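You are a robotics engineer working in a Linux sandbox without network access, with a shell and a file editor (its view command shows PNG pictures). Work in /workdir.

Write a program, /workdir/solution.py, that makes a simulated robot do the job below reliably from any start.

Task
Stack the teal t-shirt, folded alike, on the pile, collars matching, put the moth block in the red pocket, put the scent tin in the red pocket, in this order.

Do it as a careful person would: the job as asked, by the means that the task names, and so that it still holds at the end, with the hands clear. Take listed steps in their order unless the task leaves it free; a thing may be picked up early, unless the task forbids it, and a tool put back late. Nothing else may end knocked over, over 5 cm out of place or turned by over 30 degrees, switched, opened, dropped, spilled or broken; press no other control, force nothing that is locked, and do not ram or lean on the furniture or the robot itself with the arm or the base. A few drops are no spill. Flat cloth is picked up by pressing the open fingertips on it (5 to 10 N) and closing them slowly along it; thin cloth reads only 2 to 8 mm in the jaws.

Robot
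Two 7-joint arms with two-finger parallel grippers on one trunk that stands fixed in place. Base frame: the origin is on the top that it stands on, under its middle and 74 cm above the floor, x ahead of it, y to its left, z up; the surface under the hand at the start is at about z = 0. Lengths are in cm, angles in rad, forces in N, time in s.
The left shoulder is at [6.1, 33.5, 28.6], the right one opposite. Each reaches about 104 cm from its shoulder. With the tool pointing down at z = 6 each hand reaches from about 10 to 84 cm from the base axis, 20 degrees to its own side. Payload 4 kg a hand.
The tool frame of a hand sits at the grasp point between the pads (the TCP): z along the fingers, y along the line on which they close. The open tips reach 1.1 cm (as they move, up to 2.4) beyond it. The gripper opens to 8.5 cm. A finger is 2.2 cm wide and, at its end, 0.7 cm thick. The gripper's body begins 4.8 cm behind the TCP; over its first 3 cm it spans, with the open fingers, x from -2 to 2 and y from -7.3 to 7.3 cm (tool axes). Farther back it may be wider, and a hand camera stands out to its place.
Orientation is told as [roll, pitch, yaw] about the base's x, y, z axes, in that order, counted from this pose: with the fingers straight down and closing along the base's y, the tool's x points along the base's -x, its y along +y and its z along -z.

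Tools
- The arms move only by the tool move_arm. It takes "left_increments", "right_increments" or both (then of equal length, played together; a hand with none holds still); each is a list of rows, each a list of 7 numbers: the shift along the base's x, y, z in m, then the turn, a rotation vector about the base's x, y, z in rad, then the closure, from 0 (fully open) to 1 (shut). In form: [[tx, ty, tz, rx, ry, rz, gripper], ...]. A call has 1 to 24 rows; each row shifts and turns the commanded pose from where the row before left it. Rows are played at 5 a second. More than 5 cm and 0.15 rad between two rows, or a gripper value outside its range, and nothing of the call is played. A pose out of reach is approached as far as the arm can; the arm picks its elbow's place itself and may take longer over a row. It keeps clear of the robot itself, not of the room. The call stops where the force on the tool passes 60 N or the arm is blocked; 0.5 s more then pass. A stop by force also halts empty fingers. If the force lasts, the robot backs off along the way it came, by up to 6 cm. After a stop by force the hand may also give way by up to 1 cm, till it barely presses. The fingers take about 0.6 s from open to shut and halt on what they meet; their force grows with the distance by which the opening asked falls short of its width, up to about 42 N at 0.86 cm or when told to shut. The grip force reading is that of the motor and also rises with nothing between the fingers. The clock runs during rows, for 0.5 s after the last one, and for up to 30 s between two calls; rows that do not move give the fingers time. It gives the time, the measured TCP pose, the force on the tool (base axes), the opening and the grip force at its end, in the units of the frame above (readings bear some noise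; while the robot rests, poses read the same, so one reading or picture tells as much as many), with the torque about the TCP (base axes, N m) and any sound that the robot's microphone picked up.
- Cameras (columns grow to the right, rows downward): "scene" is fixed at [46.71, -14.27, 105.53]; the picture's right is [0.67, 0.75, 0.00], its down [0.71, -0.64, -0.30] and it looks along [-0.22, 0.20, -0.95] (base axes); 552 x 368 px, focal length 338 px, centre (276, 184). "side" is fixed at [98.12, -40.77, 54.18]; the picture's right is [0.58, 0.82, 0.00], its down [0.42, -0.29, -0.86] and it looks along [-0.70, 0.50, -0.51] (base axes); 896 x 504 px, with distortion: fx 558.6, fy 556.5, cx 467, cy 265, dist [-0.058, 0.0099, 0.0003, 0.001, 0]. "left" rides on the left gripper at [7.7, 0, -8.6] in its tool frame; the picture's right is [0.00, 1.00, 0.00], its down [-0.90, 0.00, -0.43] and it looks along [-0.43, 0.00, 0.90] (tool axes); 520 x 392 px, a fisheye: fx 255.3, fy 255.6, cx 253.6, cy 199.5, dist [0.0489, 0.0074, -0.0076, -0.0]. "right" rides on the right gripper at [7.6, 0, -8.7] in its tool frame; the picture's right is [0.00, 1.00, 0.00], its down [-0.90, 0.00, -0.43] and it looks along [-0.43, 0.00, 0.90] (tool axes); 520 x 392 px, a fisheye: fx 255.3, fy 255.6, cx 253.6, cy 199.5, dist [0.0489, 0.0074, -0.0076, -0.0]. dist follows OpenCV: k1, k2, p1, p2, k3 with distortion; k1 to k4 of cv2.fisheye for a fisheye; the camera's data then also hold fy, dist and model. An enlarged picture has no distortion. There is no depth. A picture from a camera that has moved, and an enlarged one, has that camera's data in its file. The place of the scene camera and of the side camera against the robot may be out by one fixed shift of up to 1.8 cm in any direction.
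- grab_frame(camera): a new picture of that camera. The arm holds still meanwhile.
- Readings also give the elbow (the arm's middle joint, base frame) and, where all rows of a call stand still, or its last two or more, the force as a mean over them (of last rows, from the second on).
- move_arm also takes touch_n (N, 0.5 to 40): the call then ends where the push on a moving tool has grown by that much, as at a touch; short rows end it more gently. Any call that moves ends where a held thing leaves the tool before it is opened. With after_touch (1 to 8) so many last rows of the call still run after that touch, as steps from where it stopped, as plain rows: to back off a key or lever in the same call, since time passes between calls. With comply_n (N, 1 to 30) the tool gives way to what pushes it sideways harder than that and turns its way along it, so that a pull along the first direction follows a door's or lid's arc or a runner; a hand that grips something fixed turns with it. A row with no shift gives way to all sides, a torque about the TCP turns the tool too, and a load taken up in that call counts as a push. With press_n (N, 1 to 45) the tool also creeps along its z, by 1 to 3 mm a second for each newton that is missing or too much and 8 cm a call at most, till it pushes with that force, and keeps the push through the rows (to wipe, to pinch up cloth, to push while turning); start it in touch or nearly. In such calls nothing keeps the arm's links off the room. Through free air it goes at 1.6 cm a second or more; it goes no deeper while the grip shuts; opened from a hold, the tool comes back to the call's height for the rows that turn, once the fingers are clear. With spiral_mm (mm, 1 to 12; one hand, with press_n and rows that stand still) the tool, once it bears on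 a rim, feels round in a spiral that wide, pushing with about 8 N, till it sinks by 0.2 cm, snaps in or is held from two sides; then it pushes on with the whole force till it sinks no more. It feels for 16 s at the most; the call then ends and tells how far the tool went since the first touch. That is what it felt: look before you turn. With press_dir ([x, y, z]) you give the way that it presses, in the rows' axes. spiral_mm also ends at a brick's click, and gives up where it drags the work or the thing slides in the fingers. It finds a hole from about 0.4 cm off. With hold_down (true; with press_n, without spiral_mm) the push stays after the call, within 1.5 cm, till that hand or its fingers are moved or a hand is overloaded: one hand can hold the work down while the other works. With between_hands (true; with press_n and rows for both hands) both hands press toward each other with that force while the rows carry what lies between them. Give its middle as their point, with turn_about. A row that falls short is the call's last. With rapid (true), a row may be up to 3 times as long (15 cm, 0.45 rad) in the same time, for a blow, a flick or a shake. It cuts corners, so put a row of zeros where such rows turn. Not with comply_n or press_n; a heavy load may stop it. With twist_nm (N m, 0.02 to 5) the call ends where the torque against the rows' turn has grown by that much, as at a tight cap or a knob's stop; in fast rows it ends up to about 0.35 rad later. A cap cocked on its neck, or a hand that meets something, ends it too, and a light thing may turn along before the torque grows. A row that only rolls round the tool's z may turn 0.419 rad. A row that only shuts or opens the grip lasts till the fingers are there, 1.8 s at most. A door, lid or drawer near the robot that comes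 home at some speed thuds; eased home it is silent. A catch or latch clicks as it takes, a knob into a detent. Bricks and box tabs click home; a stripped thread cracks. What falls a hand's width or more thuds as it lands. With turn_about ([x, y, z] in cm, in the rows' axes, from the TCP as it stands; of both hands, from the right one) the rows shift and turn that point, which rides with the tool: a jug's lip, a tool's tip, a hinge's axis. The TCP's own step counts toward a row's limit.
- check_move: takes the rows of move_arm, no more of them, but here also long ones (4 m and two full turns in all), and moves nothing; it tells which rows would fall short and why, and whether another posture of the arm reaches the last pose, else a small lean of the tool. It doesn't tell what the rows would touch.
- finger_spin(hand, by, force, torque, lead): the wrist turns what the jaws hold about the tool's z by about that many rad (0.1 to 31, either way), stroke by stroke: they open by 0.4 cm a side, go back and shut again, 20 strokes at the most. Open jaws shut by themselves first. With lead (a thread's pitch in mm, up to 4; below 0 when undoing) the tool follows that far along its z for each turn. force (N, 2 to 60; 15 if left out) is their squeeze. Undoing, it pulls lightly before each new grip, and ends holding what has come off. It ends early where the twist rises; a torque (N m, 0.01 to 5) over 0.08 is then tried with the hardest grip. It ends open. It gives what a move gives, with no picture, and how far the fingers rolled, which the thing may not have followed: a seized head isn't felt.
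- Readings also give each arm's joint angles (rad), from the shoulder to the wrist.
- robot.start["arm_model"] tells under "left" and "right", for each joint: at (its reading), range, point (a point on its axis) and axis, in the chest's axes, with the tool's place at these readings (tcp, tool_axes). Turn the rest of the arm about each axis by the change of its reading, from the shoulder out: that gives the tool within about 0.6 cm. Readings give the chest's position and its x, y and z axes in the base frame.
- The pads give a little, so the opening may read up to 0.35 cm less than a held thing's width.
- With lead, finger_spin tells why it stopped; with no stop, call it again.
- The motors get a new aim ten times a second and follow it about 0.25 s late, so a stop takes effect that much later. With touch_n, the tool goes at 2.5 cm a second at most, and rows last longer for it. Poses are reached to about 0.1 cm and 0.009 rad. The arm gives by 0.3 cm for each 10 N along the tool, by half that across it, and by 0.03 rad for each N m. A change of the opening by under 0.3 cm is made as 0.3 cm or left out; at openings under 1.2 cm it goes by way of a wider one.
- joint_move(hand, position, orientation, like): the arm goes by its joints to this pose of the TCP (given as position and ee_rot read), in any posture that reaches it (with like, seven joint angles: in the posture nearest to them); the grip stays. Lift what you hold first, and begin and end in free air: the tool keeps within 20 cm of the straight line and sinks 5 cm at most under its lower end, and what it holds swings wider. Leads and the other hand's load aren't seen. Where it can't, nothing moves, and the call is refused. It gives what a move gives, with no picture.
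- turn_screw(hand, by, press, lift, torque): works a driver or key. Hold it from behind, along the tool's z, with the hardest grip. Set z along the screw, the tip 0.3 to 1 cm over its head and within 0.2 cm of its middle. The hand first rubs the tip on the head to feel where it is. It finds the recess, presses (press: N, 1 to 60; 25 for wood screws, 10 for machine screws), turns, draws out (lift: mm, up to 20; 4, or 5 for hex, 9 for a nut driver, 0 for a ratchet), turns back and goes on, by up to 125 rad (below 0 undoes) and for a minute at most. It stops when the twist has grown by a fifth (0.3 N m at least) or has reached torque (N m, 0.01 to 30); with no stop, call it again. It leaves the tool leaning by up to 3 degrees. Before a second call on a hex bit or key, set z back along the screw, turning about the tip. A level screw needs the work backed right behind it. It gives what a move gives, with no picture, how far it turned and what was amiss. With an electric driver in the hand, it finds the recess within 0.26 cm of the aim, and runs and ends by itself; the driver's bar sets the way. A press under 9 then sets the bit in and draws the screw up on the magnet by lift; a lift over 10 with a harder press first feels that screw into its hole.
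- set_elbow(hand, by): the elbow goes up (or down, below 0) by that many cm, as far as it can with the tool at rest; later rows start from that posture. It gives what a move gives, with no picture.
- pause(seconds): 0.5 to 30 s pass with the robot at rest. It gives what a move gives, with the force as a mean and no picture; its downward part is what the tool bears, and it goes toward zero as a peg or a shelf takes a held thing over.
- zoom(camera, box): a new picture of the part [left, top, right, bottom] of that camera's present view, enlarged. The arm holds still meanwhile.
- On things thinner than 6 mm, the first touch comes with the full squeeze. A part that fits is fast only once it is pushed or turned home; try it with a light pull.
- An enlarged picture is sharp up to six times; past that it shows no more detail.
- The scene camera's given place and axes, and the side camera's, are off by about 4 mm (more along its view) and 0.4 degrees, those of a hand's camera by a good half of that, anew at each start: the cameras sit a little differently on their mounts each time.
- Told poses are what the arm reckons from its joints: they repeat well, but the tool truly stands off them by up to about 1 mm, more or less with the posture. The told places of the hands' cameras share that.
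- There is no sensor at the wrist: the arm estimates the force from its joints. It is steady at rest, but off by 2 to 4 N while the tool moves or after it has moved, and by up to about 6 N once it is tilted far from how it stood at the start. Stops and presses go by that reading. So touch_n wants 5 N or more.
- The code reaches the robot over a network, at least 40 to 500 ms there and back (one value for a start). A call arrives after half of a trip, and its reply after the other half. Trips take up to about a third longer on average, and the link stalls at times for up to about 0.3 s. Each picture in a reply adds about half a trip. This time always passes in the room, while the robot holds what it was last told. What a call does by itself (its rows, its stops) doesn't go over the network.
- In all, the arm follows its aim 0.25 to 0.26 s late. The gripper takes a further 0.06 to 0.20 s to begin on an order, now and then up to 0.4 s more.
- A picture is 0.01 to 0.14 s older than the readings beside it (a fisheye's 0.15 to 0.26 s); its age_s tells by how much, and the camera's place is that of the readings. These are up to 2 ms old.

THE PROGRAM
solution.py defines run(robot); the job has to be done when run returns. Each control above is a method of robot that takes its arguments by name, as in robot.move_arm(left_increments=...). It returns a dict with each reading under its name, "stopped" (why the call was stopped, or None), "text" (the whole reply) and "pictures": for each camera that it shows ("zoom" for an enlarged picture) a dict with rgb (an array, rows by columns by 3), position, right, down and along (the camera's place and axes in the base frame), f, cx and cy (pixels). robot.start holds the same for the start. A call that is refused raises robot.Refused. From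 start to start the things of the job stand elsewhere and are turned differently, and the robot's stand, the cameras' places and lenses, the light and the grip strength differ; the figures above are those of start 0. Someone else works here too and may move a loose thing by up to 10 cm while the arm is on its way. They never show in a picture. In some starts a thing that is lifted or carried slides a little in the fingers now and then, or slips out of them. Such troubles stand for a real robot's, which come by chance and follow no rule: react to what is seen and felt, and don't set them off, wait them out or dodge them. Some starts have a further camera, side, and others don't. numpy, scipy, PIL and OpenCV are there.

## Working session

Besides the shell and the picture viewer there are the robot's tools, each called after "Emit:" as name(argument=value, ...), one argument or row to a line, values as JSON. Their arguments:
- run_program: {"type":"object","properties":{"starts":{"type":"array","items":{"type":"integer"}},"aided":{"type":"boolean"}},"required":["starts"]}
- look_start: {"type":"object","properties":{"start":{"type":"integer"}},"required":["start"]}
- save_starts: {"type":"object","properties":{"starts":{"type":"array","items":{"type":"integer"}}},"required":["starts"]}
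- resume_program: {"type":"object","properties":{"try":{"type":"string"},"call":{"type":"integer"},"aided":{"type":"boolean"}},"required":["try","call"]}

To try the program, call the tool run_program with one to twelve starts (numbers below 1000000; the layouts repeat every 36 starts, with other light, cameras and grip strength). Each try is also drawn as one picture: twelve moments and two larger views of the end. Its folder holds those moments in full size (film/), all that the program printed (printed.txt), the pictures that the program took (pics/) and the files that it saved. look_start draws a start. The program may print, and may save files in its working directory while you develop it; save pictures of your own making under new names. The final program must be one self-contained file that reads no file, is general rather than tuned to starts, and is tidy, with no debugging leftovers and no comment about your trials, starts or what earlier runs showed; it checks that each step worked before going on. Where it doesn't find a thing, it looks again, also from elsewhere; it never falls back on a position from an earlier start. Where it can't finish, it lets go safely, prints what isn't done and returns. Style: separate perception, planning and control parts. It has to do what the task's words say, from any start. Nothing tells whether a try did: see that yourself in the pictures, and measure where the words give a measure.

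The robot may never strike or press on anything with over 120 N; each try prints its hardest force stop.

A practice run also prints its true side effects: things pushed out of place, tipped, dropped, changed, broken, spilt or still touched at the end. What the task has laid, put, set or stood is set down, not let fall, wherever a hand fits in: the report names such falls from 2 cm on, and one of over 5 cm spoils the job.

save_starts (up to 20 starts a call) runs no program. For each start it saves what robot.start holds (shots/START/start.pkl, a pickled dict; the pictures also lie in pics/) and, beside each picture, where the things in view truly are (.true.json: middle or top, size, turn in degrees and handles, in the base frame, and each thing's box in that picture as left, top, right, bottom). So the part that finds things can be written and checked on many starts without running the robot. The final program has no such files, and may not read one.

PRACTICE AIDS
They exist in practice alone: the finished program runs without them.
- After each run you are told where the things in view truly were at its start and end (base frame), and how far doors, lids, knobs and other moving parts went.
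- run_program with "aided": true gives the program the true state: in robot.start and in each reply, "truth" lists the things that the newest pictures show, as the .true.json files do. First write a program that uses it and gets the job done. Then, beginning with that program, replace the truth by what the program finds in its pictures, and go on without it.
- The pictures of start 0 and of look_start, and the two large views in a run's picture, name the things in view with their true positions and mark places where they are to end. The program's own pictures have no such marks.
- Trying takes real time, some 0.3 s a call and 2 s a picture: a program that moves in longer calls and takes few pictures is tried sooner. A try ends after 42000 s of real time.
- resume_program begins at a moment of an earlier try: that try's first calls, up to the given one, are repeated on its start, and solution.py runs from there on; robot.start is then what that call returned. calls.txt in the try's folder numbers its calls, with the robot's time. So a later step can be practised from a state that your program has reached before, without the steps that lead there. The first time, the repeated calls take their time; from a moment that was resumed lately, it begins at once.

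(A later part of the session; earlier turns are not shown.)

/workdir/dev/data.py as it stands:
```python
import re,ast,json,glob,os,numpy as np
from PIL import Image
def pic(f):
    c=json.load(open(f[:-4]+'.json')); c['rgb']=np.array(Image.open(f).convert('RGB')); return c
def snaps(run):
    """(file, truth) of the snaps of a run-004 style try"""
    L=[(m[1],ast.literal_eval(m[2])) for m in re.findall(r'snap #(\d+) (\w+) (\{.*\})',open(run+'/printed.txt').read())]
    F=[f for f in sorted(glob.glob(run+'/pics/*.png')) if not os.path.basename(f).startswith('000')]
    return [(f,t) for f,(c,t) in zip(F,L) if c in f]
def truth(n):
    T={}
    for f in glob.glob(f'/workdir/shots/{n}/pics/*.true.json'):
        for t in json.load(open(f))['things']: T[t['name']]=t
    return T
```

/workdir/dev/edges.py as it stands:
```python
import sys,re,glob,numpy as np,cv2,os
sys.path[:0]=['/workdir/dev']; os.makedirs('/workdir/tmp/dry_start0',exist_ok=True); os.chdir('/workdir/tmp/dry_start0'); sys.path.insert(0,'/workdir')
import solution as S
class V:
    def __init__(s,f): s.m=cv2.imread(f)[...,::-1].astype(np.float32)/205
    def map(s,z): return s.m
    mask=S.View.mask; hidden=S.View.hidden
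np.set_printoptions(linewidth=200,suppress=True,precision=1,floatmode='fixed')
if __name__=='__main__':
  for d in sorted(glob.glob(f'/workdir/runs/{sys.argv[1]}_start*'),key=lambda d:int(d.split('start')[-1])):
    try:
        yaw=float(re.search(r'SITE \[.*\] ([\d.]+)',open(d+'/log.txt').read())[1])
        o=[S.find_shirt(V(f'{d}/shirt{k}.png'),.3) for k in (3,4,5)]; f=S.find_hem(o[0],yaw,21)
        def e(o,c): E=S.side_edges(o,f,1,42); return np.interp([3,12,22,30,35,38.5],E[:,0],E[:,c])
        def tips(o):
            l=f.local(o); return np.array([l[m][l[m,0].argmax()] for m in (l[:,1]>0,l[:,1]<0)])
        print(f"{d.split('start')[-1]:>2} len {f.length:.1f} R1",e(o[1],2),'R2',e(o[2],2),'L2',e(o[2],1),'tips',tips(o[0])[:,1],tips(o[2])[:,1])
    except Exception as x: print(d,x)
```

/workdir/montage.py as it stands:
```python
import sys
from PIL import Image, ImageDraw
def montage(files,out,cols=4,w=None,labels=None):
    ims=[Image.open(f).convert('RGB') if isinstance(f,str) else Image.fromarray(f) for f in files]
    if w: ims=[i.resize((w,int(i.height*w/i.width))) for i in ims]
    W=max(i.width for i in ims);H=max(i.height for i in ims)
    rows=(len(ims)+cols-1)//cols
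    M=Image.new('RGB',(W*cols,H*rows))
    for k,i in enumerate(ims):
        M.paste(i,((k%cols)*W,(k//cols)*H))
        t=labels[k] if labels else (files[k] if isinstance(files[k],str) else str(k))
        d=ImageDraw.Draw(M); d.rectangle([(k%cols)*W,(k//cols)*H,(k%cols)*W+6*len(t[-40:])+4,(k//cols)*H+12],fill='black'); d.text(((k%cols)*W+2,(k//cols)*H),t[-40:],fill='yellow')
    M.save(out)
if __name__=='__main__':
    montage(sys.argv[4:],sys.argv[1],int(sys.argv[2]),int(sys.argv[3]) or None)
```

Emit:
run_program(
  starts=[37,78,116,154,191,228,267,306,324,364,405,448],
  aided=true,
)

```text
start 37: the program ran to its end; ended at 347 s after 158 calls; force stops 0; side effects: none; picture: runs/011_start37/film.png
truly, at the start (base frame, cm): teal t-shirt middle [50.7, 38.8, 3.2], its own corners (two of the hem, then the upper outer ends) [[47.5, 46.0, 0.1], [50.8, 39.5, 0.1], [43.1, 30.7, 0.1], [56.0, 46.6, 0.1]], the middle of its top edge [51.4, 30.1, 0.5], 21% lying open; moth block middle [26.9, -29.7, 1.5], turned -80.0 degrees; red pocket top [54.7, -17.9, 0.6], turned 76.0 degrees; scent tin middle [18.1, -31.2, 1.6], turned -80.0 degrees; folded orange t-shirt middle [50.9, -32.7, 3.7], turned 76.0 degrees; linen tray middle [51.8, -29.0, 1.6], turned 76.0 degrees; folded blue t-shirt middle [51.0, -31.8, 1.6], turned 75.0 degrees; long dish middle [22.5, -30.5, 0.6], turned -80.0 degrees
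truly, at the end (base frame, cm): teal t-shirt middle [52.2, -33.4, 5.9], its own corners (two of the hem, then the upper outer ends) [[43.8, -34.4, 6.0], [45.7, -28.8, 5.6], [50.2, -27.7, 5.7], [50.9, -33.7, 6.3]], the middle of its top edge [40.4, -31.6, 4.9], 29% lying open; moth block middle [57.8, -19.2, 1.7], turned -104.0 degrees; red pocket top [54.7, -17.9, 0.6], turned 76.0 degrees; scent tin middle [49.1, -16.8, 1.8], turned -15.0 degrees; folded orange t-shirt middle [50.9, -32.7, 3.7], turned 76.0 degrees; linen tray middle [51.8, -29.0, 1.6], turned 76.0 degrees; folded blue t-shirt middle [51.0, -31.8, 1.6], turned 75.0 degrees; long dish middle [22.5, -30.5, 0.6], turned -80.0 degrees
Done.

start 78: the program ran to its end; ended at 349 s after 158 calls; force stops 0; side effects: none; picture: runs/011_start78/film.png
truly, at the start (base frame, cm): teal t-shirt middle [40.9, 29.0, 3.2], its own corners (two of the hem, then the upper outer ends) [[39.5, 36.8, 0.1], [41.1, 29.7, 0.1], [31.6, 23.0, 0.1], [47.9, 35.4, 0.1]], the middle of its top edge [39.5, 20.4, 0.5], 21% lying open; moth block middle [25.7, -43.4, 1.5], turned 179.0 degrees; red pocket top [54.5, -20.9, 0.6], turned 85.0 degrees; scent tin middle [25.9, -34.4, 1.6], turned 179.0 degrees; folded orange t-shirt middle [53.2, -36.1, 3.7], turned 85.0 degrees; linen tray middle [53.5, -32.3, 1.6], turned 85.0 degrees; folded blue t-shirt middle [53.1, -35.2, 1.6], turned 84.0 degrees; long dish middle [25.8, -38.9, 0.6], turned 179.0 degrees
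truly, at the end (base frame, cm): teal t-shirt middle [54.0, -36.6, 5.9], its own corners (two of the hem, then the upper outer ends) [[45.1, -38.7, 6.2], [45.4, -31.6, 5.9], [51.9, -29.0, 5.6], [52.7, -34.9, 5.3]], the middle of its top edge [42.9, -37.7, 5.0], 29% lying open; moth block middle [57.5, -20.7, 1.7], turned -95.0 degrees; red pocket top [54.5, -20.9, 0.6], turned 85.0 degrees; scent tin middle [48.6, -20.0, 1.8], turned -95.0 degrees; folded orange t-shirt middle [53.2, -36.1, 3.7], turned 85.0 degrees; linen tray middle [53.5, -32.3, 1.6], turned 85.0 degrees; folded blue t-shirt middle [53.1, -35.2, 1.6], turned 84.0 degrees; long dish middle [25.8, -38.9, 0.6], turned 179.0 degrees
Done.

start 116: the program ran to its end; ended at 388 s after 158 calls; force stops 0; side effects: none; picture: runs/011_start116/film.png
truly, at the start (base frame, cm): teal t-shirt middle [43.7, 27.3, 3.2], its own corners (two of the hem, then the upper outer ends) [[45.4, 35.0, 0.1], [44.2, 27.8, 0.1], [32.8, 25.2, 0.1], [52.6, 30.5, 0.1]], the middle of its top edge [39.2, 19.8, 0.5], 20% lying open; moth block middle [20.4, -35.4, 1.5], turned 22.0 degrees; red pocket top [50.8, -37.4, 0.6], turned 93.0 degrees; scent tin middle [23.8, -43.8, 1.6], turned 22.0 degrees; folded orange t-shirt middle [51.7, -52.6, 3.7], turned 94.0 degrees; linen tray middle [51.4, -48.9, 1.6], turned 93.0 degrees; folded blue t-shirt middle [51.3, -52.4, 1.6], turned 93.0 degrees; long dish middle [22.1, -39.6, 0.6], turned 22.0 degrees
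truly, at the end (base frame, cm): teal t-shirt middle [53.3, -53.2, 5.9], its own corners (two of the hem, then the upper outer ends) [[44.2, -57.5, 6.0], [46.3, -49.7, 5.6], [52.1, -48.0, 6.4], [51.5, -52.1, 6.7]], the middle of its top edge [41.8, -55.6, 4.9], 29% lying open; moth block middle [53.9, -37.3, 1.7], turned 93.0 degrees; red pocket top [50.8, -37.4, 0.6], turned 93.0 degrees; scent tin middle [44.8, -37.8, 1.8], turned 146.0 degrees; folded orange t-shirt middle [51.7, -52.6, 3.7], turned 94.0 degrees; linen tray middle [51.4, -48.9, 1.6], turned 93.0 degrees; folded blue t-shirt middle [51.3, -52.4, 1.6], turned 93.0 degrees; long dish middle [22.1, -39.6, 0.6], turned 22.0 degrees
Done.

start 154: the program ran to its end; ended at 346 s after 158 calls; force stops 0; side effects: none; picture: runs/011_start154/film.png
truly, at the start (base frame, cm): teal t-shirt middle [48.8, 49.9, 3.2], its own corners (two of the hem, then the upper outer ends) [[50.9, 57.6, 0.1], [49.3, 50.4, 0.1], [37.8, 48.4, 0.1], [57.8, 52.6, 0.1]], the middle of its top edge [43.9, 42.7, 0.5], 21% lying open; moth block middle [17.5, -14.0, 1.5], turned 125.0 degrees; red pocket top [48.3, -12.7, 0.6], turned 96.0 degrees; scent tin middle [24.9, -8.9, 1.6], turned 125.0 degrees; long dish middle [21.2, -11.4, 0.6], turned 125.0 degrees; linen tray middle [49.5, -24.1, 1.6], turned 96.0 degrees; folded orange t-shirt middle [49.9, -27.9, 3.7], turned 96.0 degrees; folded blue t-shirt middle [49.4, -27.8, 1.6], turned 95.0 degrees
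truly, at the end (base frame, cm): teal t-shirt middle [51.1, -28.1, 5.9], its own corners (two of the hem, then the upper outer ends) [[44.3, -31.2, 6.6], [42.6, -25.0, 5.4], [48.0, -24.6, 5.6], [49.8, -29.7, 6.4]], the middle of its top edge [39.7, -30.4, 4.9], 29% lying open; moth block middle [51.2, -12.3, 1.7], turned 95.0 degrees; red pocket top [48.3, -12.7, 0.6], turned 96.0 degrees; scent tin middle [42.3, -13.2, 1.8], turned 168.0 degrees; folded orange t-shirt middle [49.9, -27.9, 3.7], turned 96.0 degrees; linen tray middle [49.5, -24.1, 1.6], turned 96.0 degrees; folded blue t-shirt middle [49.4, -27.8, 1.6], turned 95.0 degrees; long dish middle [21.2, -11.4, 0.6], turned 125.0 degrees
Done.

start 191: the program ran to its end; ended at 362 s after 158 calls; force stops 0; side effects: none; picture: runs/011_start191/film.png
truly, at the start (base frame, cm): teal t-shirt middle [48.3, 28.5, 3.2], its own corners (two of the hem, then the upper outer ends) [[47.3, 36.4, 0.1], [48.6, 29.2, 0.1], [38.9, 22.8, 0.1], [55.6, 34.6, 0.1]], the middle of its top edge [46.8, 20.0, 0.5], 20% lying open; moth block middle [24.3, -25.2, 1.5], turned -39.0 degrees; red pocket top [52.2, -30.2, 0.6], turned 92.0 degrees; scent tin middle [18.6, -32.2, 1.6], turned -39.0 degrees; long dish middle [21.4, -28.7, 0.6], turned -39.0 degrees; linen tray middle [52.6, -41.7, 1.6], turned 92.0 degrees; folded orange t-shirt middle [52.7, -45.4, 3.7], turned 92.0 degrees; folded blue t-shirt middle [52.3, -45.1, 1.6], turned 91.0 degrees
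truly, at the end (base frame, cm): teal t-shirt middle [53.3, -45.3, 5.9], its own corners (two of the hem, then the upper outer ends) [[42.7, -52.8, 5.5], [44.2, -42.3, 5.8], [52.2, -36.8, 6.0], [49.0, -44.4, 5.6]], the middle of its top edge [42.3, -45.7, 4.9], 29% lying open; moth block middle [55.1, -30.1, 1.7], turned 92.0 degrees; red pocket top [52.2, -30.2, 0.6], turned 92.0 degrees; scent tin middle [46.1, -30.1, 1.8], turned 46.0 degrees; folded orange t-shirt middle [52.7, -45.4, 3.7], turned 92.0 degrees; linen tray middle [52.6, -41.7, 1.6], turned 92.0 degrees; folded blue t-shirt middle [52.3, -45.1, 1.6], turned 91.0 degrees; long dish middle [21.4, -28.7, 0.6], turned -39.0 degrees
Done.

start 228: the program ran to its end; ended at 347 s after 159 calls; force stops 0; side effects: none; picture: runs/011_start228/film.png
truly, at the start (base frame, cm): teal t-shirt middle [39.2, 41.0, 3.2], its own corners (two of the hem, then the upper outer ends) [[40.1, 48.9, 0.1], [39.6, 41.6, 0.1], [28.6, 37.9, 0.1], [47.7, 45.1, 0.1]], the middle of its top edge [35.4, 33.2, 0.5], 21% lying open; moth block middle [20.5, -38.0, 1.5], turned 130.0 degrees; red pocket top [51.3, -25.7, 0.6], turned 93.0 degrees; scent tin middle [27.4, -32.3, 1.6], turned 130.0 degrees; folded orange t-shirt middle [52.1, -40.9, 3.7], turned 93.0 degrees; linen tray middle [51.9, -37.2, 1.6], turned 93.0 degrees; folded blue t-shirt middle [51.7, -40.7, 1.6], turned 92.0 degrees; long dish middle [24.0, -35.2, 0.6], turned 130.0 degrees
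truly, at the end (base frame, cm): teal t-shirt middle [54.2, -40.8, 5.9], its own corners (two of the hem, then the upper outer ends) [[46.8, -43.5, 5.8], [46.3, -39.3, 6.1], [51.1, -36.3, 6.3], [54.1, -44.2, 6.1]], the middle of its top edge [42.3, -40.1, 4.9], 30% lying open; moth block middle [54.5, -25.7, 1.7], turned -87.0 degrees; red pocket top [51.3, -25.7, 0.6], turned 93.0 degrees; scent tin middle [45.4, -26.0, 1.8], turned -141.0 degrees; folded orange t-shirt middle [52.1, -40.9, 3.7], turned 93.0 degrees; linen tray middle [51.9, -37.2, 1.6], turned 93.0 degrees; folded blue t-shirt middle [51.7, -40.7, 1.6], turned 92.0 degrees; long dish middle [24.0, -35.1, 0.6], turned 130.0 degrees
Done.

start 267: the program ran to its end; ended at 360 s after 158 calls; force stops 0; side effects: none; picture: runs/011_start267/film.png
truly, at the start (base frame, cm): teal t-shirt middle [52.5, 31.3, 3.2], its own corners (two of the hem, then the upper outer ends) [[50.6, 39.0, 0.1], [52.7, 32.0, 0.1], [43.6, 24.7, 0.1], [59.0, 38.1, 0.1]], the middle of its top edge [51.7, 22.6, 0.5], 20% lying open; moth block middle [22.7, -26.7, 1.5], turned -11.0 degrees; red pocket top [55.4, -22.4, 0.6], turned 84.0 degrees; scent tin middle [21.0, -35.6, 1.6], turned -11.0 degrees; folded orange t-shirt middle [53.8, -37.6, 3.7], turned 84.0 degrees; linen tray middle [54.2, -33.8, 1.6], turned 84.0 degrees; folded blue t-shirt middle [53.7, -36.6, 1.6], turned 83.0 degrees; long dish middle [21.9, -31.1, 0.6], turned -11.0 degrees
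truly, at the end (base frame, cm): teal t-shirt middle [55.1, -37.7, 5.9], its own corners (two of the hem, then the upper outer ends) [[45.2, -39.6, 5.5], [46.7, -34.8, 5.8], [55.0, -31.6, 5.6], [56.7, -40.5, 5.7]], the middle of its top edge [43.6, -35.9, 4.9], 29% lying open; moth block middle [58.5, -22.8, 1.7], turned 84.0 degrees; red pocket top [55.4, -22.4, 0.6], turned 84.0 degrees; scent tin middle [49.5, -21.7, 1.8], turned 80.0 degrees; folded orange t-shirt middle [53.8, -37.6, 3.7], turned 84.0 degrees; linen tray middle [54.2, -33.8, 1.6], turned 84.0 degrees; folded blue t-shirt middle [53.7, -36.6, 1.6], turned 83.0 degrees; long dish middle [21.9, -31.1, 0.6], turned -11.0 degrees
Done.

start 306: the program ran to its end; ended at 339 s after 159 calls; force stops 0; side effects: none; picture: runs/011_start306/film.png
truly, at the start (base frame, cm): teal t-shirt middle [51.6, 32.0, 3.2], its own corners (two of the hem, then the upper outer ends) [[54.3, 39.4, 0.1], [52.2, 32.5, 0.1], [40.6, 31.3, 0.1], [60.9, 34.0, 0.1]], the middle of its top edge [46.2, 25.2, 0.5], 21% lying open; moth block middle [25.5, -34.7, 1.5], turned -6.0 degrees; red pocket top [47.6, -33.4, 0.6], turned 109.0 degrees; scent tin middle [24.6, -43.6, 1.6], turned -6.0 degrees; folded orange t-shirt middle [52.5, -47.8, 3.7], turned 109.0 degrees; linen tray middle [51.3, -44.3, 1.6], turned 109.0 degrees; folded blue t-shirt middle [52.1, -47.6, 1.6], turned 108.0 degrees; long dish middle [25.1, -39.1, 0.6], turned -6.0 degrees
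truly, at the end (base frame, cm): teal t-shirt middle [53.2, -47.7, 5.9], its own corners (two of the hem, then the upper outer ends) [[46.1, -54.3, 5.8], [44.8, -48.1, 6.1], [49.9, -43.7, 6.0], [47.8, -45.3, 6.9]], the middle of its top edge [42.4, -51.7, 4.9], 28% lying open; moth block middle [50.2, -32.4, 1.7], turned 109.0 degrees; red pocket top [47.6, -33.4, 0.6], turned 109.0 degrees; scent tin middle [41.7, -35.3, 1.8], turned 131.0 degrees; folded orange t-shirt middle [52.5, -47.8, 3.7], turned 109.0 degrees; linen tray middle [51.3, -44.3, 1.6], turned 109.0 degrees; folded blue t-shirt middle [52.1, -47.6, 1.6], turned 108.0 degrees; long dish middle [25.1, -39.1, 0.6], turned -6.0 degrees
Done.

start 324: the program ran to its end; ended at 362 s after 158 calls; force stops 0; side effects: none; picture: runs/011_start324/film.png
truly, at the start (base frame, cm): teal t-shirt middle [43.9, 45.5, 3.2], its own corners (two of the hem, then the upper outer ends) [[45.9, 53.2, 0.1], [44.4, 46.1, 0.1], [33.0, 43.9, 0.1], [52.9, 48.3, 0.1]], the middle of its top edge [39.1, 38.3, 0.5], 20% lying open; moth block middle [25.6, -16.8, 1.5], turned -180.0 degrees; red pocket top [51.9, -8.9, 0.6], turned 91.0 degrees; scent tin middle [25.5, -7.8, 1.6], turned -180.0 degrees; long dish middle [25.6, -12.3, 0.6], turned -180.0 degrees; folded orange t-shirt middle [52.2, -24.1, 3.7], turned 92.0 degrees; linen tray middle [52.1, -20.4, 1.6], turned 91.0 degrees; folded blue t-shirt middle [51.9, -23.7, 1.6], turned 90.0 degrees
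truly, at the end (base frame, cm): teal t-shirt middle [54.9, -24.7, 6.0], its own corners (two of the hem, then the upper outer ends) [[46.4, -28.9, 5.9], [45.1, -22.5, 5.9], [53.5, -19.7, 6.1], [59.9, -27.8, 5.6]], the middle of its top edge [43.6, -25.7, 4.9], 27% lying open; moth block middle [55.2, -9.3, 1.7], turned -89.0 degrees; red pocket top [51.9, -8.9, 0.6], turned 91.0 degrees; scent tin middle [46.2, -9.4, 1.8], turned -145.0 degrees; folded orange t-shirt middle [52.2, -24.1, 3.7], turned 92.0 degrees; linen tray middle [52.1, -20.4, 1.6], turned 91.0 degrees; folded blue t-shirt middle [51.9, -23.7, 1.6], turned 90.0 degrees; long dish middle [25.6, -12.3, 0.6], turned -180.0 degrees
Done.

start 364: the program ran to its end; ended at 357 s after 158 calls; force stops 0; side effects: none; picture: runs/011_start364/film.png
truly, at the start (base frame, cm): teal t-shirt middle [53.3, 28.7, 3.2], its own corners (two of the hem, then the upper outer ends) [[52.1, 36.6, 0.1], [53.6, 29.4, 0.1], [44.0, 22.8, 0.1], [60.5, 35.0, 0.1]], the middle of its top edge [51.9, 20.1, 0.5], 21% lying open; moth block middle [26.0, -59.0, 1.5], turned 179.0 degrees; red pocket top [54.9, -30.3, 0.6], turned 81.0 degrees; scent tin middle [26.1, -50.0, 1.6], turned 179.0 degrees; long dish middle [26.1, -54.5, 0.6], turned 179.0 degrees
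truly, at the end (base frame, cm): teal t-shirt middle [54.2, -45.4, 5.9], its own corners (two of the hem, then the upper outer ends) [[45.2, -46.1, 5.8], [46.6, -42.3, 5.8], [52.7, -42.1, 5.7], [53.5, -47.8, 6.4]], the middle of its top edge [42.4, -44.4, 4.9], 29% lying open; moth block middle [58.0, -30.8, 1.7], turned -99.0 degrees; red pocket top [54.9, -30.3, 0.6], turned 81.0 degrees; scent tin middle [49.1, -29.4, 1.8], turned -60.0 degrees; folded orange t-shirt middle [52.5, -45.3, 3.7], turned 81.0 degrees; linen tray middle [53.1, -41.6, 1.6], turned 81.0 degrees; folded blue t-shirt middle [52.5, -44.2, 1.6], turned 80.0 degrees; long dish middle [26.1, -54.5, 0.6], turned 179.0 degrees
Done.

start 405: the program ran to its end; ended at 386 s after 153 calls; force stops 0; side effects: none; picture: runs/011_start405/film.png
truly, at the start (base frame, cm): teal t-shirt middle [35.9, 39.0, 3.2], its own corners (two of the hem, then the upper outer ends) [[36.4, 46.9, 0.1], [36.3, 39.6, 0.1], [25.5, 35.3, 0.1], [44.2, 43.5, 0.1]], the middle of its top edge [32.6, 31.0, 0.5], 21% lying open; moth block middle [7.5, -12.6, 1.5], turned 70.0 degrees; red pocket top [40.3, -18.4, 0.6], turned 95.0 degrees; scent tin middle [15.9, -15.7, 1.6], turned 70.0 degrees; linen tray middle [41.3, -29.8, 1.6], turned 95.0 degrees; folded orange t-shirt middle [41.7, -33.6, 3.7], turned 96.0 degrees; folded blue t-shirt middle [41.3, -33.5, 1.6], turned 95.0 degrees; long dish middle [11.7, -14.2, 0.6], turned 70.0 degrees
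truly, at the end (base frame, cm): teal t-shirt middle [42.6, -33.6, 5.9], its own corners (two of the hem, then the upper outer ends) [[33.5, -37.6, 5.5], [33.6, -34.1, 5.8], [40.8, -27.5, 5.8], [44.5, -35.8, 5.7]], the middle of its top edge [31.3, -34.3, 4.9], 28% lying open; moth block middle [43.4, -18.3, 1.7], turned 96.0 degrees; red pocket top [40.3, -18.4, 0.6], turned 95.0 degrees; scent tin middle [34.5, -19.2, 1.8], turned 105.0 degrees; folded orange t-shirt middle [41.7, -33.6, 3.7], turned 96.0 degrees; linen tray middle [41.3, -29.8, 1.6], turned 95.0 degrees; folded blue t-shirt middle [41.3, -33.5, 1.6], turned 95.0 degrees; long dish middle [11.7, -14.2, 0.6], turned 70.0 degrees
Done.

start 448: the program ran to its end; ended at 362 s after 153 calls; force stops 0; side effects: none; picture: runs/011_start448/film.png
truly, at the start (base frame, cm): teal t-shirt middle [29.7, 40.8, 3.2], its own corners (two of the hem, then the upper outer ends) [[26.5, 48.1, 0.1], [29.8, 41.6, 0.1], [22.1, 32.8, 0.1], [35.0, 48.7, 0.1]], the middle of its top edge [30.4, 32.2, 0.5], 21% lying open; moth block middle [16.0, -9.7, 1.5], turned -17.0 degrees; red pocket top [40.9, -16.8, 0.6], turned 100.0 degrees; scent tin middle [13.4, -18.3, 1.6], turned -17.0 degrees; linen tray middle [42.9, -28.1, 1.6], turned 100.0 degrees; long dish middle [14.7, -14.0, 0.6], turned -17.0 degrees; folded orange t-shirt middle [43.6, -31.8, 3.7], turned 101.0 degrees
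truly, at the end (base frame, cm): teal t-shirt middle [44.8, -32.3, 5.9], its own corners (two of the hem, then the upper outer ends) [[35.9, -39.4, 5.4], [36.5, -30.1, 6.4], [43.2, -25.8, 6.1], [48.4, -35.3, 6.4]], the middle of its top edge [34.1, -35.7, 4.9], 29% lying open; moth block middle [44.1, -16.7, 1.7], turned 100.0 degrees; red pocket top [40.9, -16.8, 0.6], turned 100.0 degrees; scent tin middle [35.4, -18.4, 1.8], turned 21.0 degrees; folded orange t-shirt middle [43.7, -31.8, 3.7], turned 101.0 degrees; linen tray middle [42.9, -28.1, 1.6], turned 100.0 degrees; folded blue t-shirt middle [43.2, -31.9, 1.6], turned 100.0 degrees; long dish middle [14.7, -14.0, 0.6], turned -17.0 degrees
Done.
```

```bash
cd /workdir; ls runs | grep 011; grep -h MISFITS runs/011_*/log.txt | grep patted | sed 's/Frame.*width=18.9)//' | cut -c1-200; python3 dev/true.py 011; python3 dev/edges.py 011
```

```text
011_start116
011_start154
011_start191
011_start228
011_start267
011_start306
011_start324
011_start364
011_start37
011_start405
011_start448
011_start78
MISFITS patted  (array([-0.3,  0.5,  1.9, -1.2]), 388, None)
MISFITS patted  (array([-0.2,  0.4,  0.8, -0.1]), 400, None)
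MISFITS patted  (array([-0.6, -0.1,  1.6,  0.7]), 409, None)
MISFITS patted  (array([-1.1,  1.2,  0.4,  1. ]), 405, None)
MISFITS patted  (array([-0.8,  0.1,  0.3,  0.8]), 386, None)
MISFITS patted  (array([-0.1, -0.2,  0.9, -0.5]), 384, None)
MISFITS patted  (array([-2.3,  1.6,  0.6, -1.2]), 363, None)
MISFITS patted  (array([-1. ,  0.8, -0. ,  0.9]), 392, None)
MISFITS patted  (array([-0.2,  0.8,  0.8, -0.5]), 394, None)
MISFITS patted  (array([-0.8, -0.3,  0.3,  0.4]), 374, None)
MISFITS patted  (array([-0.3,  0.1,  1.9, -0.5]), 393, None)
MISFITS patted  (array([-0.2,  0. ,  1.5,  0.3]), 397, None)
 37 stac [[-9.5, -9.9], [-10.2, 8.0], [12.0, -8.4], [11.5, 7.8]] W 17.9 16.3 neck [-10.2, -1.6] lowz 5.6
 37 patt [[-9.6, -9.9], [-10.0, 8.5], [12.0, -8.4], [11.5, 7.8]] W 18.5 16.3 neck [-10.5, -1.5] lowz 5.1 | pile err [0.3, -0.0] -0.0 22.9 18.9 tab 22.1x17.1 0.31 0.53 0.53 0.71
 78 stac [[-8.7, -10.3], [-9.3, 9.4], [11.4, -9.3], [10.2, 8.2]] W 19.7 17.6 neck [-9.9, -2.3] lowz 5.2
 78 patt [[-8.6, -10.7], [-9.2, 9.3], [11.6, -9.4], [10.4, 8.3]] W 20.0 17.8 neck [-10.1, -2.5] lowz 5.3 | pile err [-0.1, 0.3] -0.0 22.9 18.9 tab 22.0x17.9 0.37 0.41 0.7 0.67
116 stac [[-8.6, -10.8], [-9.1, 8.2], [11.6, -8.9], [11.2, 7.5]] W 19.0 16.5 neck [-9.6, -2.0] lowz 5.5
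116 patt [[-8.7, -11.1], [-9.3, 8.3], [11.7, -9.1], [11.4, 7.6]] W 19.4 16.8 neck [-10.1, -2.3] lowz 5.3 | pile err [0.2, 0.1] -0.0 22.9 18.9 tab 21.9x17.4 0.35 0.35 0.49 0.73
154 stac [[-8.2, -9.4], [-9.4, 9.3], [11.7, -8.7], [10.5, 9.1]] W 18.7 17.7 neck [-10.1, -1.3] lowz 5.1
154 patt [[-8.5, -9.7], [-10.1, 9.2], [11.5, -8.8], [10.9, 9.0]] W 18.9 17.8 neck [-10.4, -1.4] lowz 4.9 | pile err [-0.2, -0.2] -0.01 22.9 18.9 tab 22.6x17.4 0.36 0.29 0.72 0.76
191 stac [[-8.5, -11.3], [-9.2, 10.1], [9.8, -9.1], [10.6, 9.1]] W 21.4 18.3 neck [-10.2, 0.2] lowz 5.5
191 patt [[-8.4, -11.4], [-9.3, 10.1], [10.1, -9.0], [10.9, 9.0]] W 21.5 18.0 neck [-10.4, 0.1] lowz 5.4 | pile err [-0.3, -0.1] -0.01 22.9 18.9 tab 21.1x17.6 0.4 0.32 0.68 0.48
228 stac [[-8.7, -9.3], [-8.5, 10.5], [11.7, -9.0], [12.0, 8.4]] W 19.8 17.4 neck [-9.6, 1.4] lowz 5.8
228 patt [[-9.0, -9.3], [-8.5, 10.8], [11.8, -9.1], [12.2, 8.4]] W 20.1 17.5 neck [-9.7, 1.5] lowz 5.5 | pile err [0.1, 0.1] -0.02 22.9 18.9 tab 22.9x18.0 0.37 0.41 0.68 0.75
267 stac [[-8.5, -9.1], [-9.2, 9.9], [10.6, -9.0], [11.0, 8.4]] W 19.0 17.4 neck [-9.8, 0.6] lowz 5.2
267 patt [[-8.9, -9.4], [-9.2, 10.1], [10.7, -9.1], [11.5, 8.2]] W 19.5 17.4 neck [-10.3, 0.6] lowz 5.0 | pile err [0.0, 0.0] -0.01 22.9 18.9 tab 21.1x17.5 0.35 0.31 0.7 0.59
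306 stac [[-9.3, -9.9], [-9.9, 8.4], [11.0, -8.7], [11.0, 7.6]] W 18.3 16.4 neck [-10.5, -0.3] lowz 5.7
306 patt [[-9.4, -10.1], [-10.1, 8.2], [10.8, -8.5], [11.3, 7.6]] W 18.3 16.1 neck [-10.8, -0.4] lowz 5.3 | pile err [-0.1, -0.0] -0.01 22.9 18.9 tab 21.8x17.7 0.32 0.28 0.6 0.71
324 stac [[-7.5, -9.4], [-8.7, 7.7], [12.4, -9.3], [11.9, 7.7]] W 17.2 17.0 neck [-8.5, -1.3] lowz 5.2
324 patt [[-7.5, -9.5], [-8.6, 7.9], [12.5, -9.2], [12.2, 7.7]] W 17.4 16.9 neck [-8.7, -1.3] lowz 5.1 | pile err [0.1, -0.4] -0.02 22.9 18.9 tab 21.1x17.4 0.33 0.36 0.72 0.72
364 stac [[-9.2, -9.2], [-8.2, 10.6], [11.2, -8.7], [11.5, 8.5]] W 19.8 17.2 neck [-9.6, -0.9] lowz 5.2
364 patt [[-9.6, -9.3], [-8.3, 11.0], [10.8, -8.8], [11.8, 8.5]] W 20.3 17.3 neck [-10.2, -0.7] lowz 4.6 | pile err [-0.0, 0.1] -0.0 22.9 18.9 tab 22.2x17.7 0.33 0.28 0.65 0.68
405 stac [[-9.2, -9.3], [-9.4, 9.7], [10.4, -8.7], [10.8, 8.2]] W 19.0 17.0 neck [-10.0, 0.2] lowz 5.6
405 patt [[-9.5, -9.4], [-9.5, 9.9], [10.4, -8.7], [11.0, 8.2]] W 19.3 16.9 neck [-10.4, 0.4] lowz 5.5 | pile err [0.0, -0.0] -0.01 22.9 18.9 tab 20.9x17.9 0.29 0.29 0.65 0.65
448 stac [[-8.5, -10.8], [-9.7, 8.3], [11.4, -8.9], [9.9, 8.6]] W 19.1 17.5 neck [-9.7, -2.0] lowz 5.4
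448 patt [[-8.7, -10.8], [-9.9, 8.4], [11.5, -8.9], [10.2, 8.6]] W 19.3 17.5 neck [-10.1, -2.0] lowz 5.4 | pile err [0.2, -0.2] -0.01 22.9 18.9 tab 21.8x17.9 0.41 0.29 0.72 0.72
37 len 41.3 R1 [-8.1 -8.1 -7.6 -7.0 -7.0 -7.0] R2 [-7.7 -7.7 -7.2 -6.8 -6.6 -6.7] L2 [8.6 8.7 8.5 8.6 8.5 8.5] tips [ 5.2 -4.7] [ 5.5 -4.7]
78 len 41.9 R1 [-7.2 -7.6 -7.7 -7.5 -7.6 -7.6] R2 [-6.8 -7.5 -7.6 -7.3 -7.6 -7.5] L2 [9.7 9.9 9.7 9.5 9.4 9.2] tips [ 5.1 -4.9] [ 5.2 -4.7]
116 len 41.9 R1 [-8.3 -8.3 -7.7 -7.4 -7.0 -6.9] R2 [-8.4 -8.3 -7.7 -7.4 -7.0 -7.0] L2 [8.2 8.7 8.9 8.7 8.7 8.5] tips [ 5.0 -4.4] [ 5.0 -4.6]
154 len 42.2 R1 [-7.7 -8.4 -7.9 -7.5 -7.1 -7.0] R2 [-7.5 -8.2 -7.8 -7.5 -7.1 -7.0] L2 [9.1 9.2 9.1 8.7 8.7 8.4] tips [ 5.4 -4.6] [ 5.6 -4.6]
191 len 42.2 R1 [-8.5 -8.7 -8.5 -8.0 -7.6 -7.3] R2 [-8.5 -8.8 -8.4 -8.0 -7.4 -7.2] L2 [8.2 8.4 8.2 8.3 8.3 8.3] tips [ 4.9 -5.2] [ 5.0 -4.9]
228 len 41.5 R1 [-8.6 -8.8 -8.6 -8.1 -8.2 -8.2] R2 [-8.3 -8.6 -8.8 -8.7 -8.6 -8.3] L2 [8.0 8.4 8.0 7.8 7.6 7.3] tips [ 5.3 -3.9] [ 5.1 -4.5]
267 len 42.1 R1 [-8.3 -8.8 -8.5 -8.2 -8.3 -8.2] R2 [-8.1 -8.7 -8.6 -8.3 -8.4 -8.2] L2 [7.5 8.3 8.4 8.3 8.5 8.5] tips [ 5.2 -4.7] [ 5.2 -4.9]
306 len 43.4 R1 [-9.1 -9.0 -8.3 -7.9 -7.7 -7.6] R2 [-9.0 -8.8 -8.2 -7.8 -7.7 -7.5] L2 [8.3 8.6 8.5 8.5 8.7 8.7] tips [ 5.5 -4.5] [ 5.5 -4.6]
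324 len 42.2 R1 [-8.7 -8.9 -8.2 -7.7 -7.5 -7.3] R2 [-8.5 -8.7 -8.0 -7.7 -7.5 -7.4] L2 [8.5 8.2 8.1 7.8 7.6 7.9] tips [ 5.2 -5.0] [ 5.0 -5.2]
364 len 42.2 R1 [-8.0 -8.4 -7.9 -7.5 -7.2 -7.1] R2 [-8.0 -8.3 -7.9 -7.5 -7.1 -7.0] L2 [7.7 8.2 8.9 8.8 9.3 9.2] tips [ 4.9 -5.0] [ 5.2 -5.2]
405 len 42.3 R1 [-7.9 -8.4 -8.4 -8.4 -8.5 -8.4] R2 [-8.1 -8.3 -8.4 -8.3 -8.5 -8.4] L2 [8.0 8.5 8.5 8.5 8.5 8.5] tips [ 5.5 -4.6] [ 5.3 -4.9]
448 len 42.0 R1 [-8.3 -8.4 -8.2 -8.0 -7.8 -7.6] R2 [-8.0 -8.4 -8.2 -8.0 -7.8 -7.6] L2 [8.7 9.0 8.8 8.8 9.1 8.9] tips [ 4.5 -5.1] [ 4.7 -5.4]
```

```bash
cd /workdir; python3 montage.py tmp/m1.png 4 420 $(for s in 37 78 116 154 191 228 267 306 324 364 405 448; do echo runs/011_start$s/patted_zoom.png; done); python3 montage.py tmp/m2.png 4 420 $(for s in 37 78 116 154 191 228 267 306 324 364 405 448; do echo runs/011_start$s/patted_low_zoom.png; done); ls tmp/m1.png tmp/m2.png
```

```text
tmp/m1.png
tmp/m2.png
```

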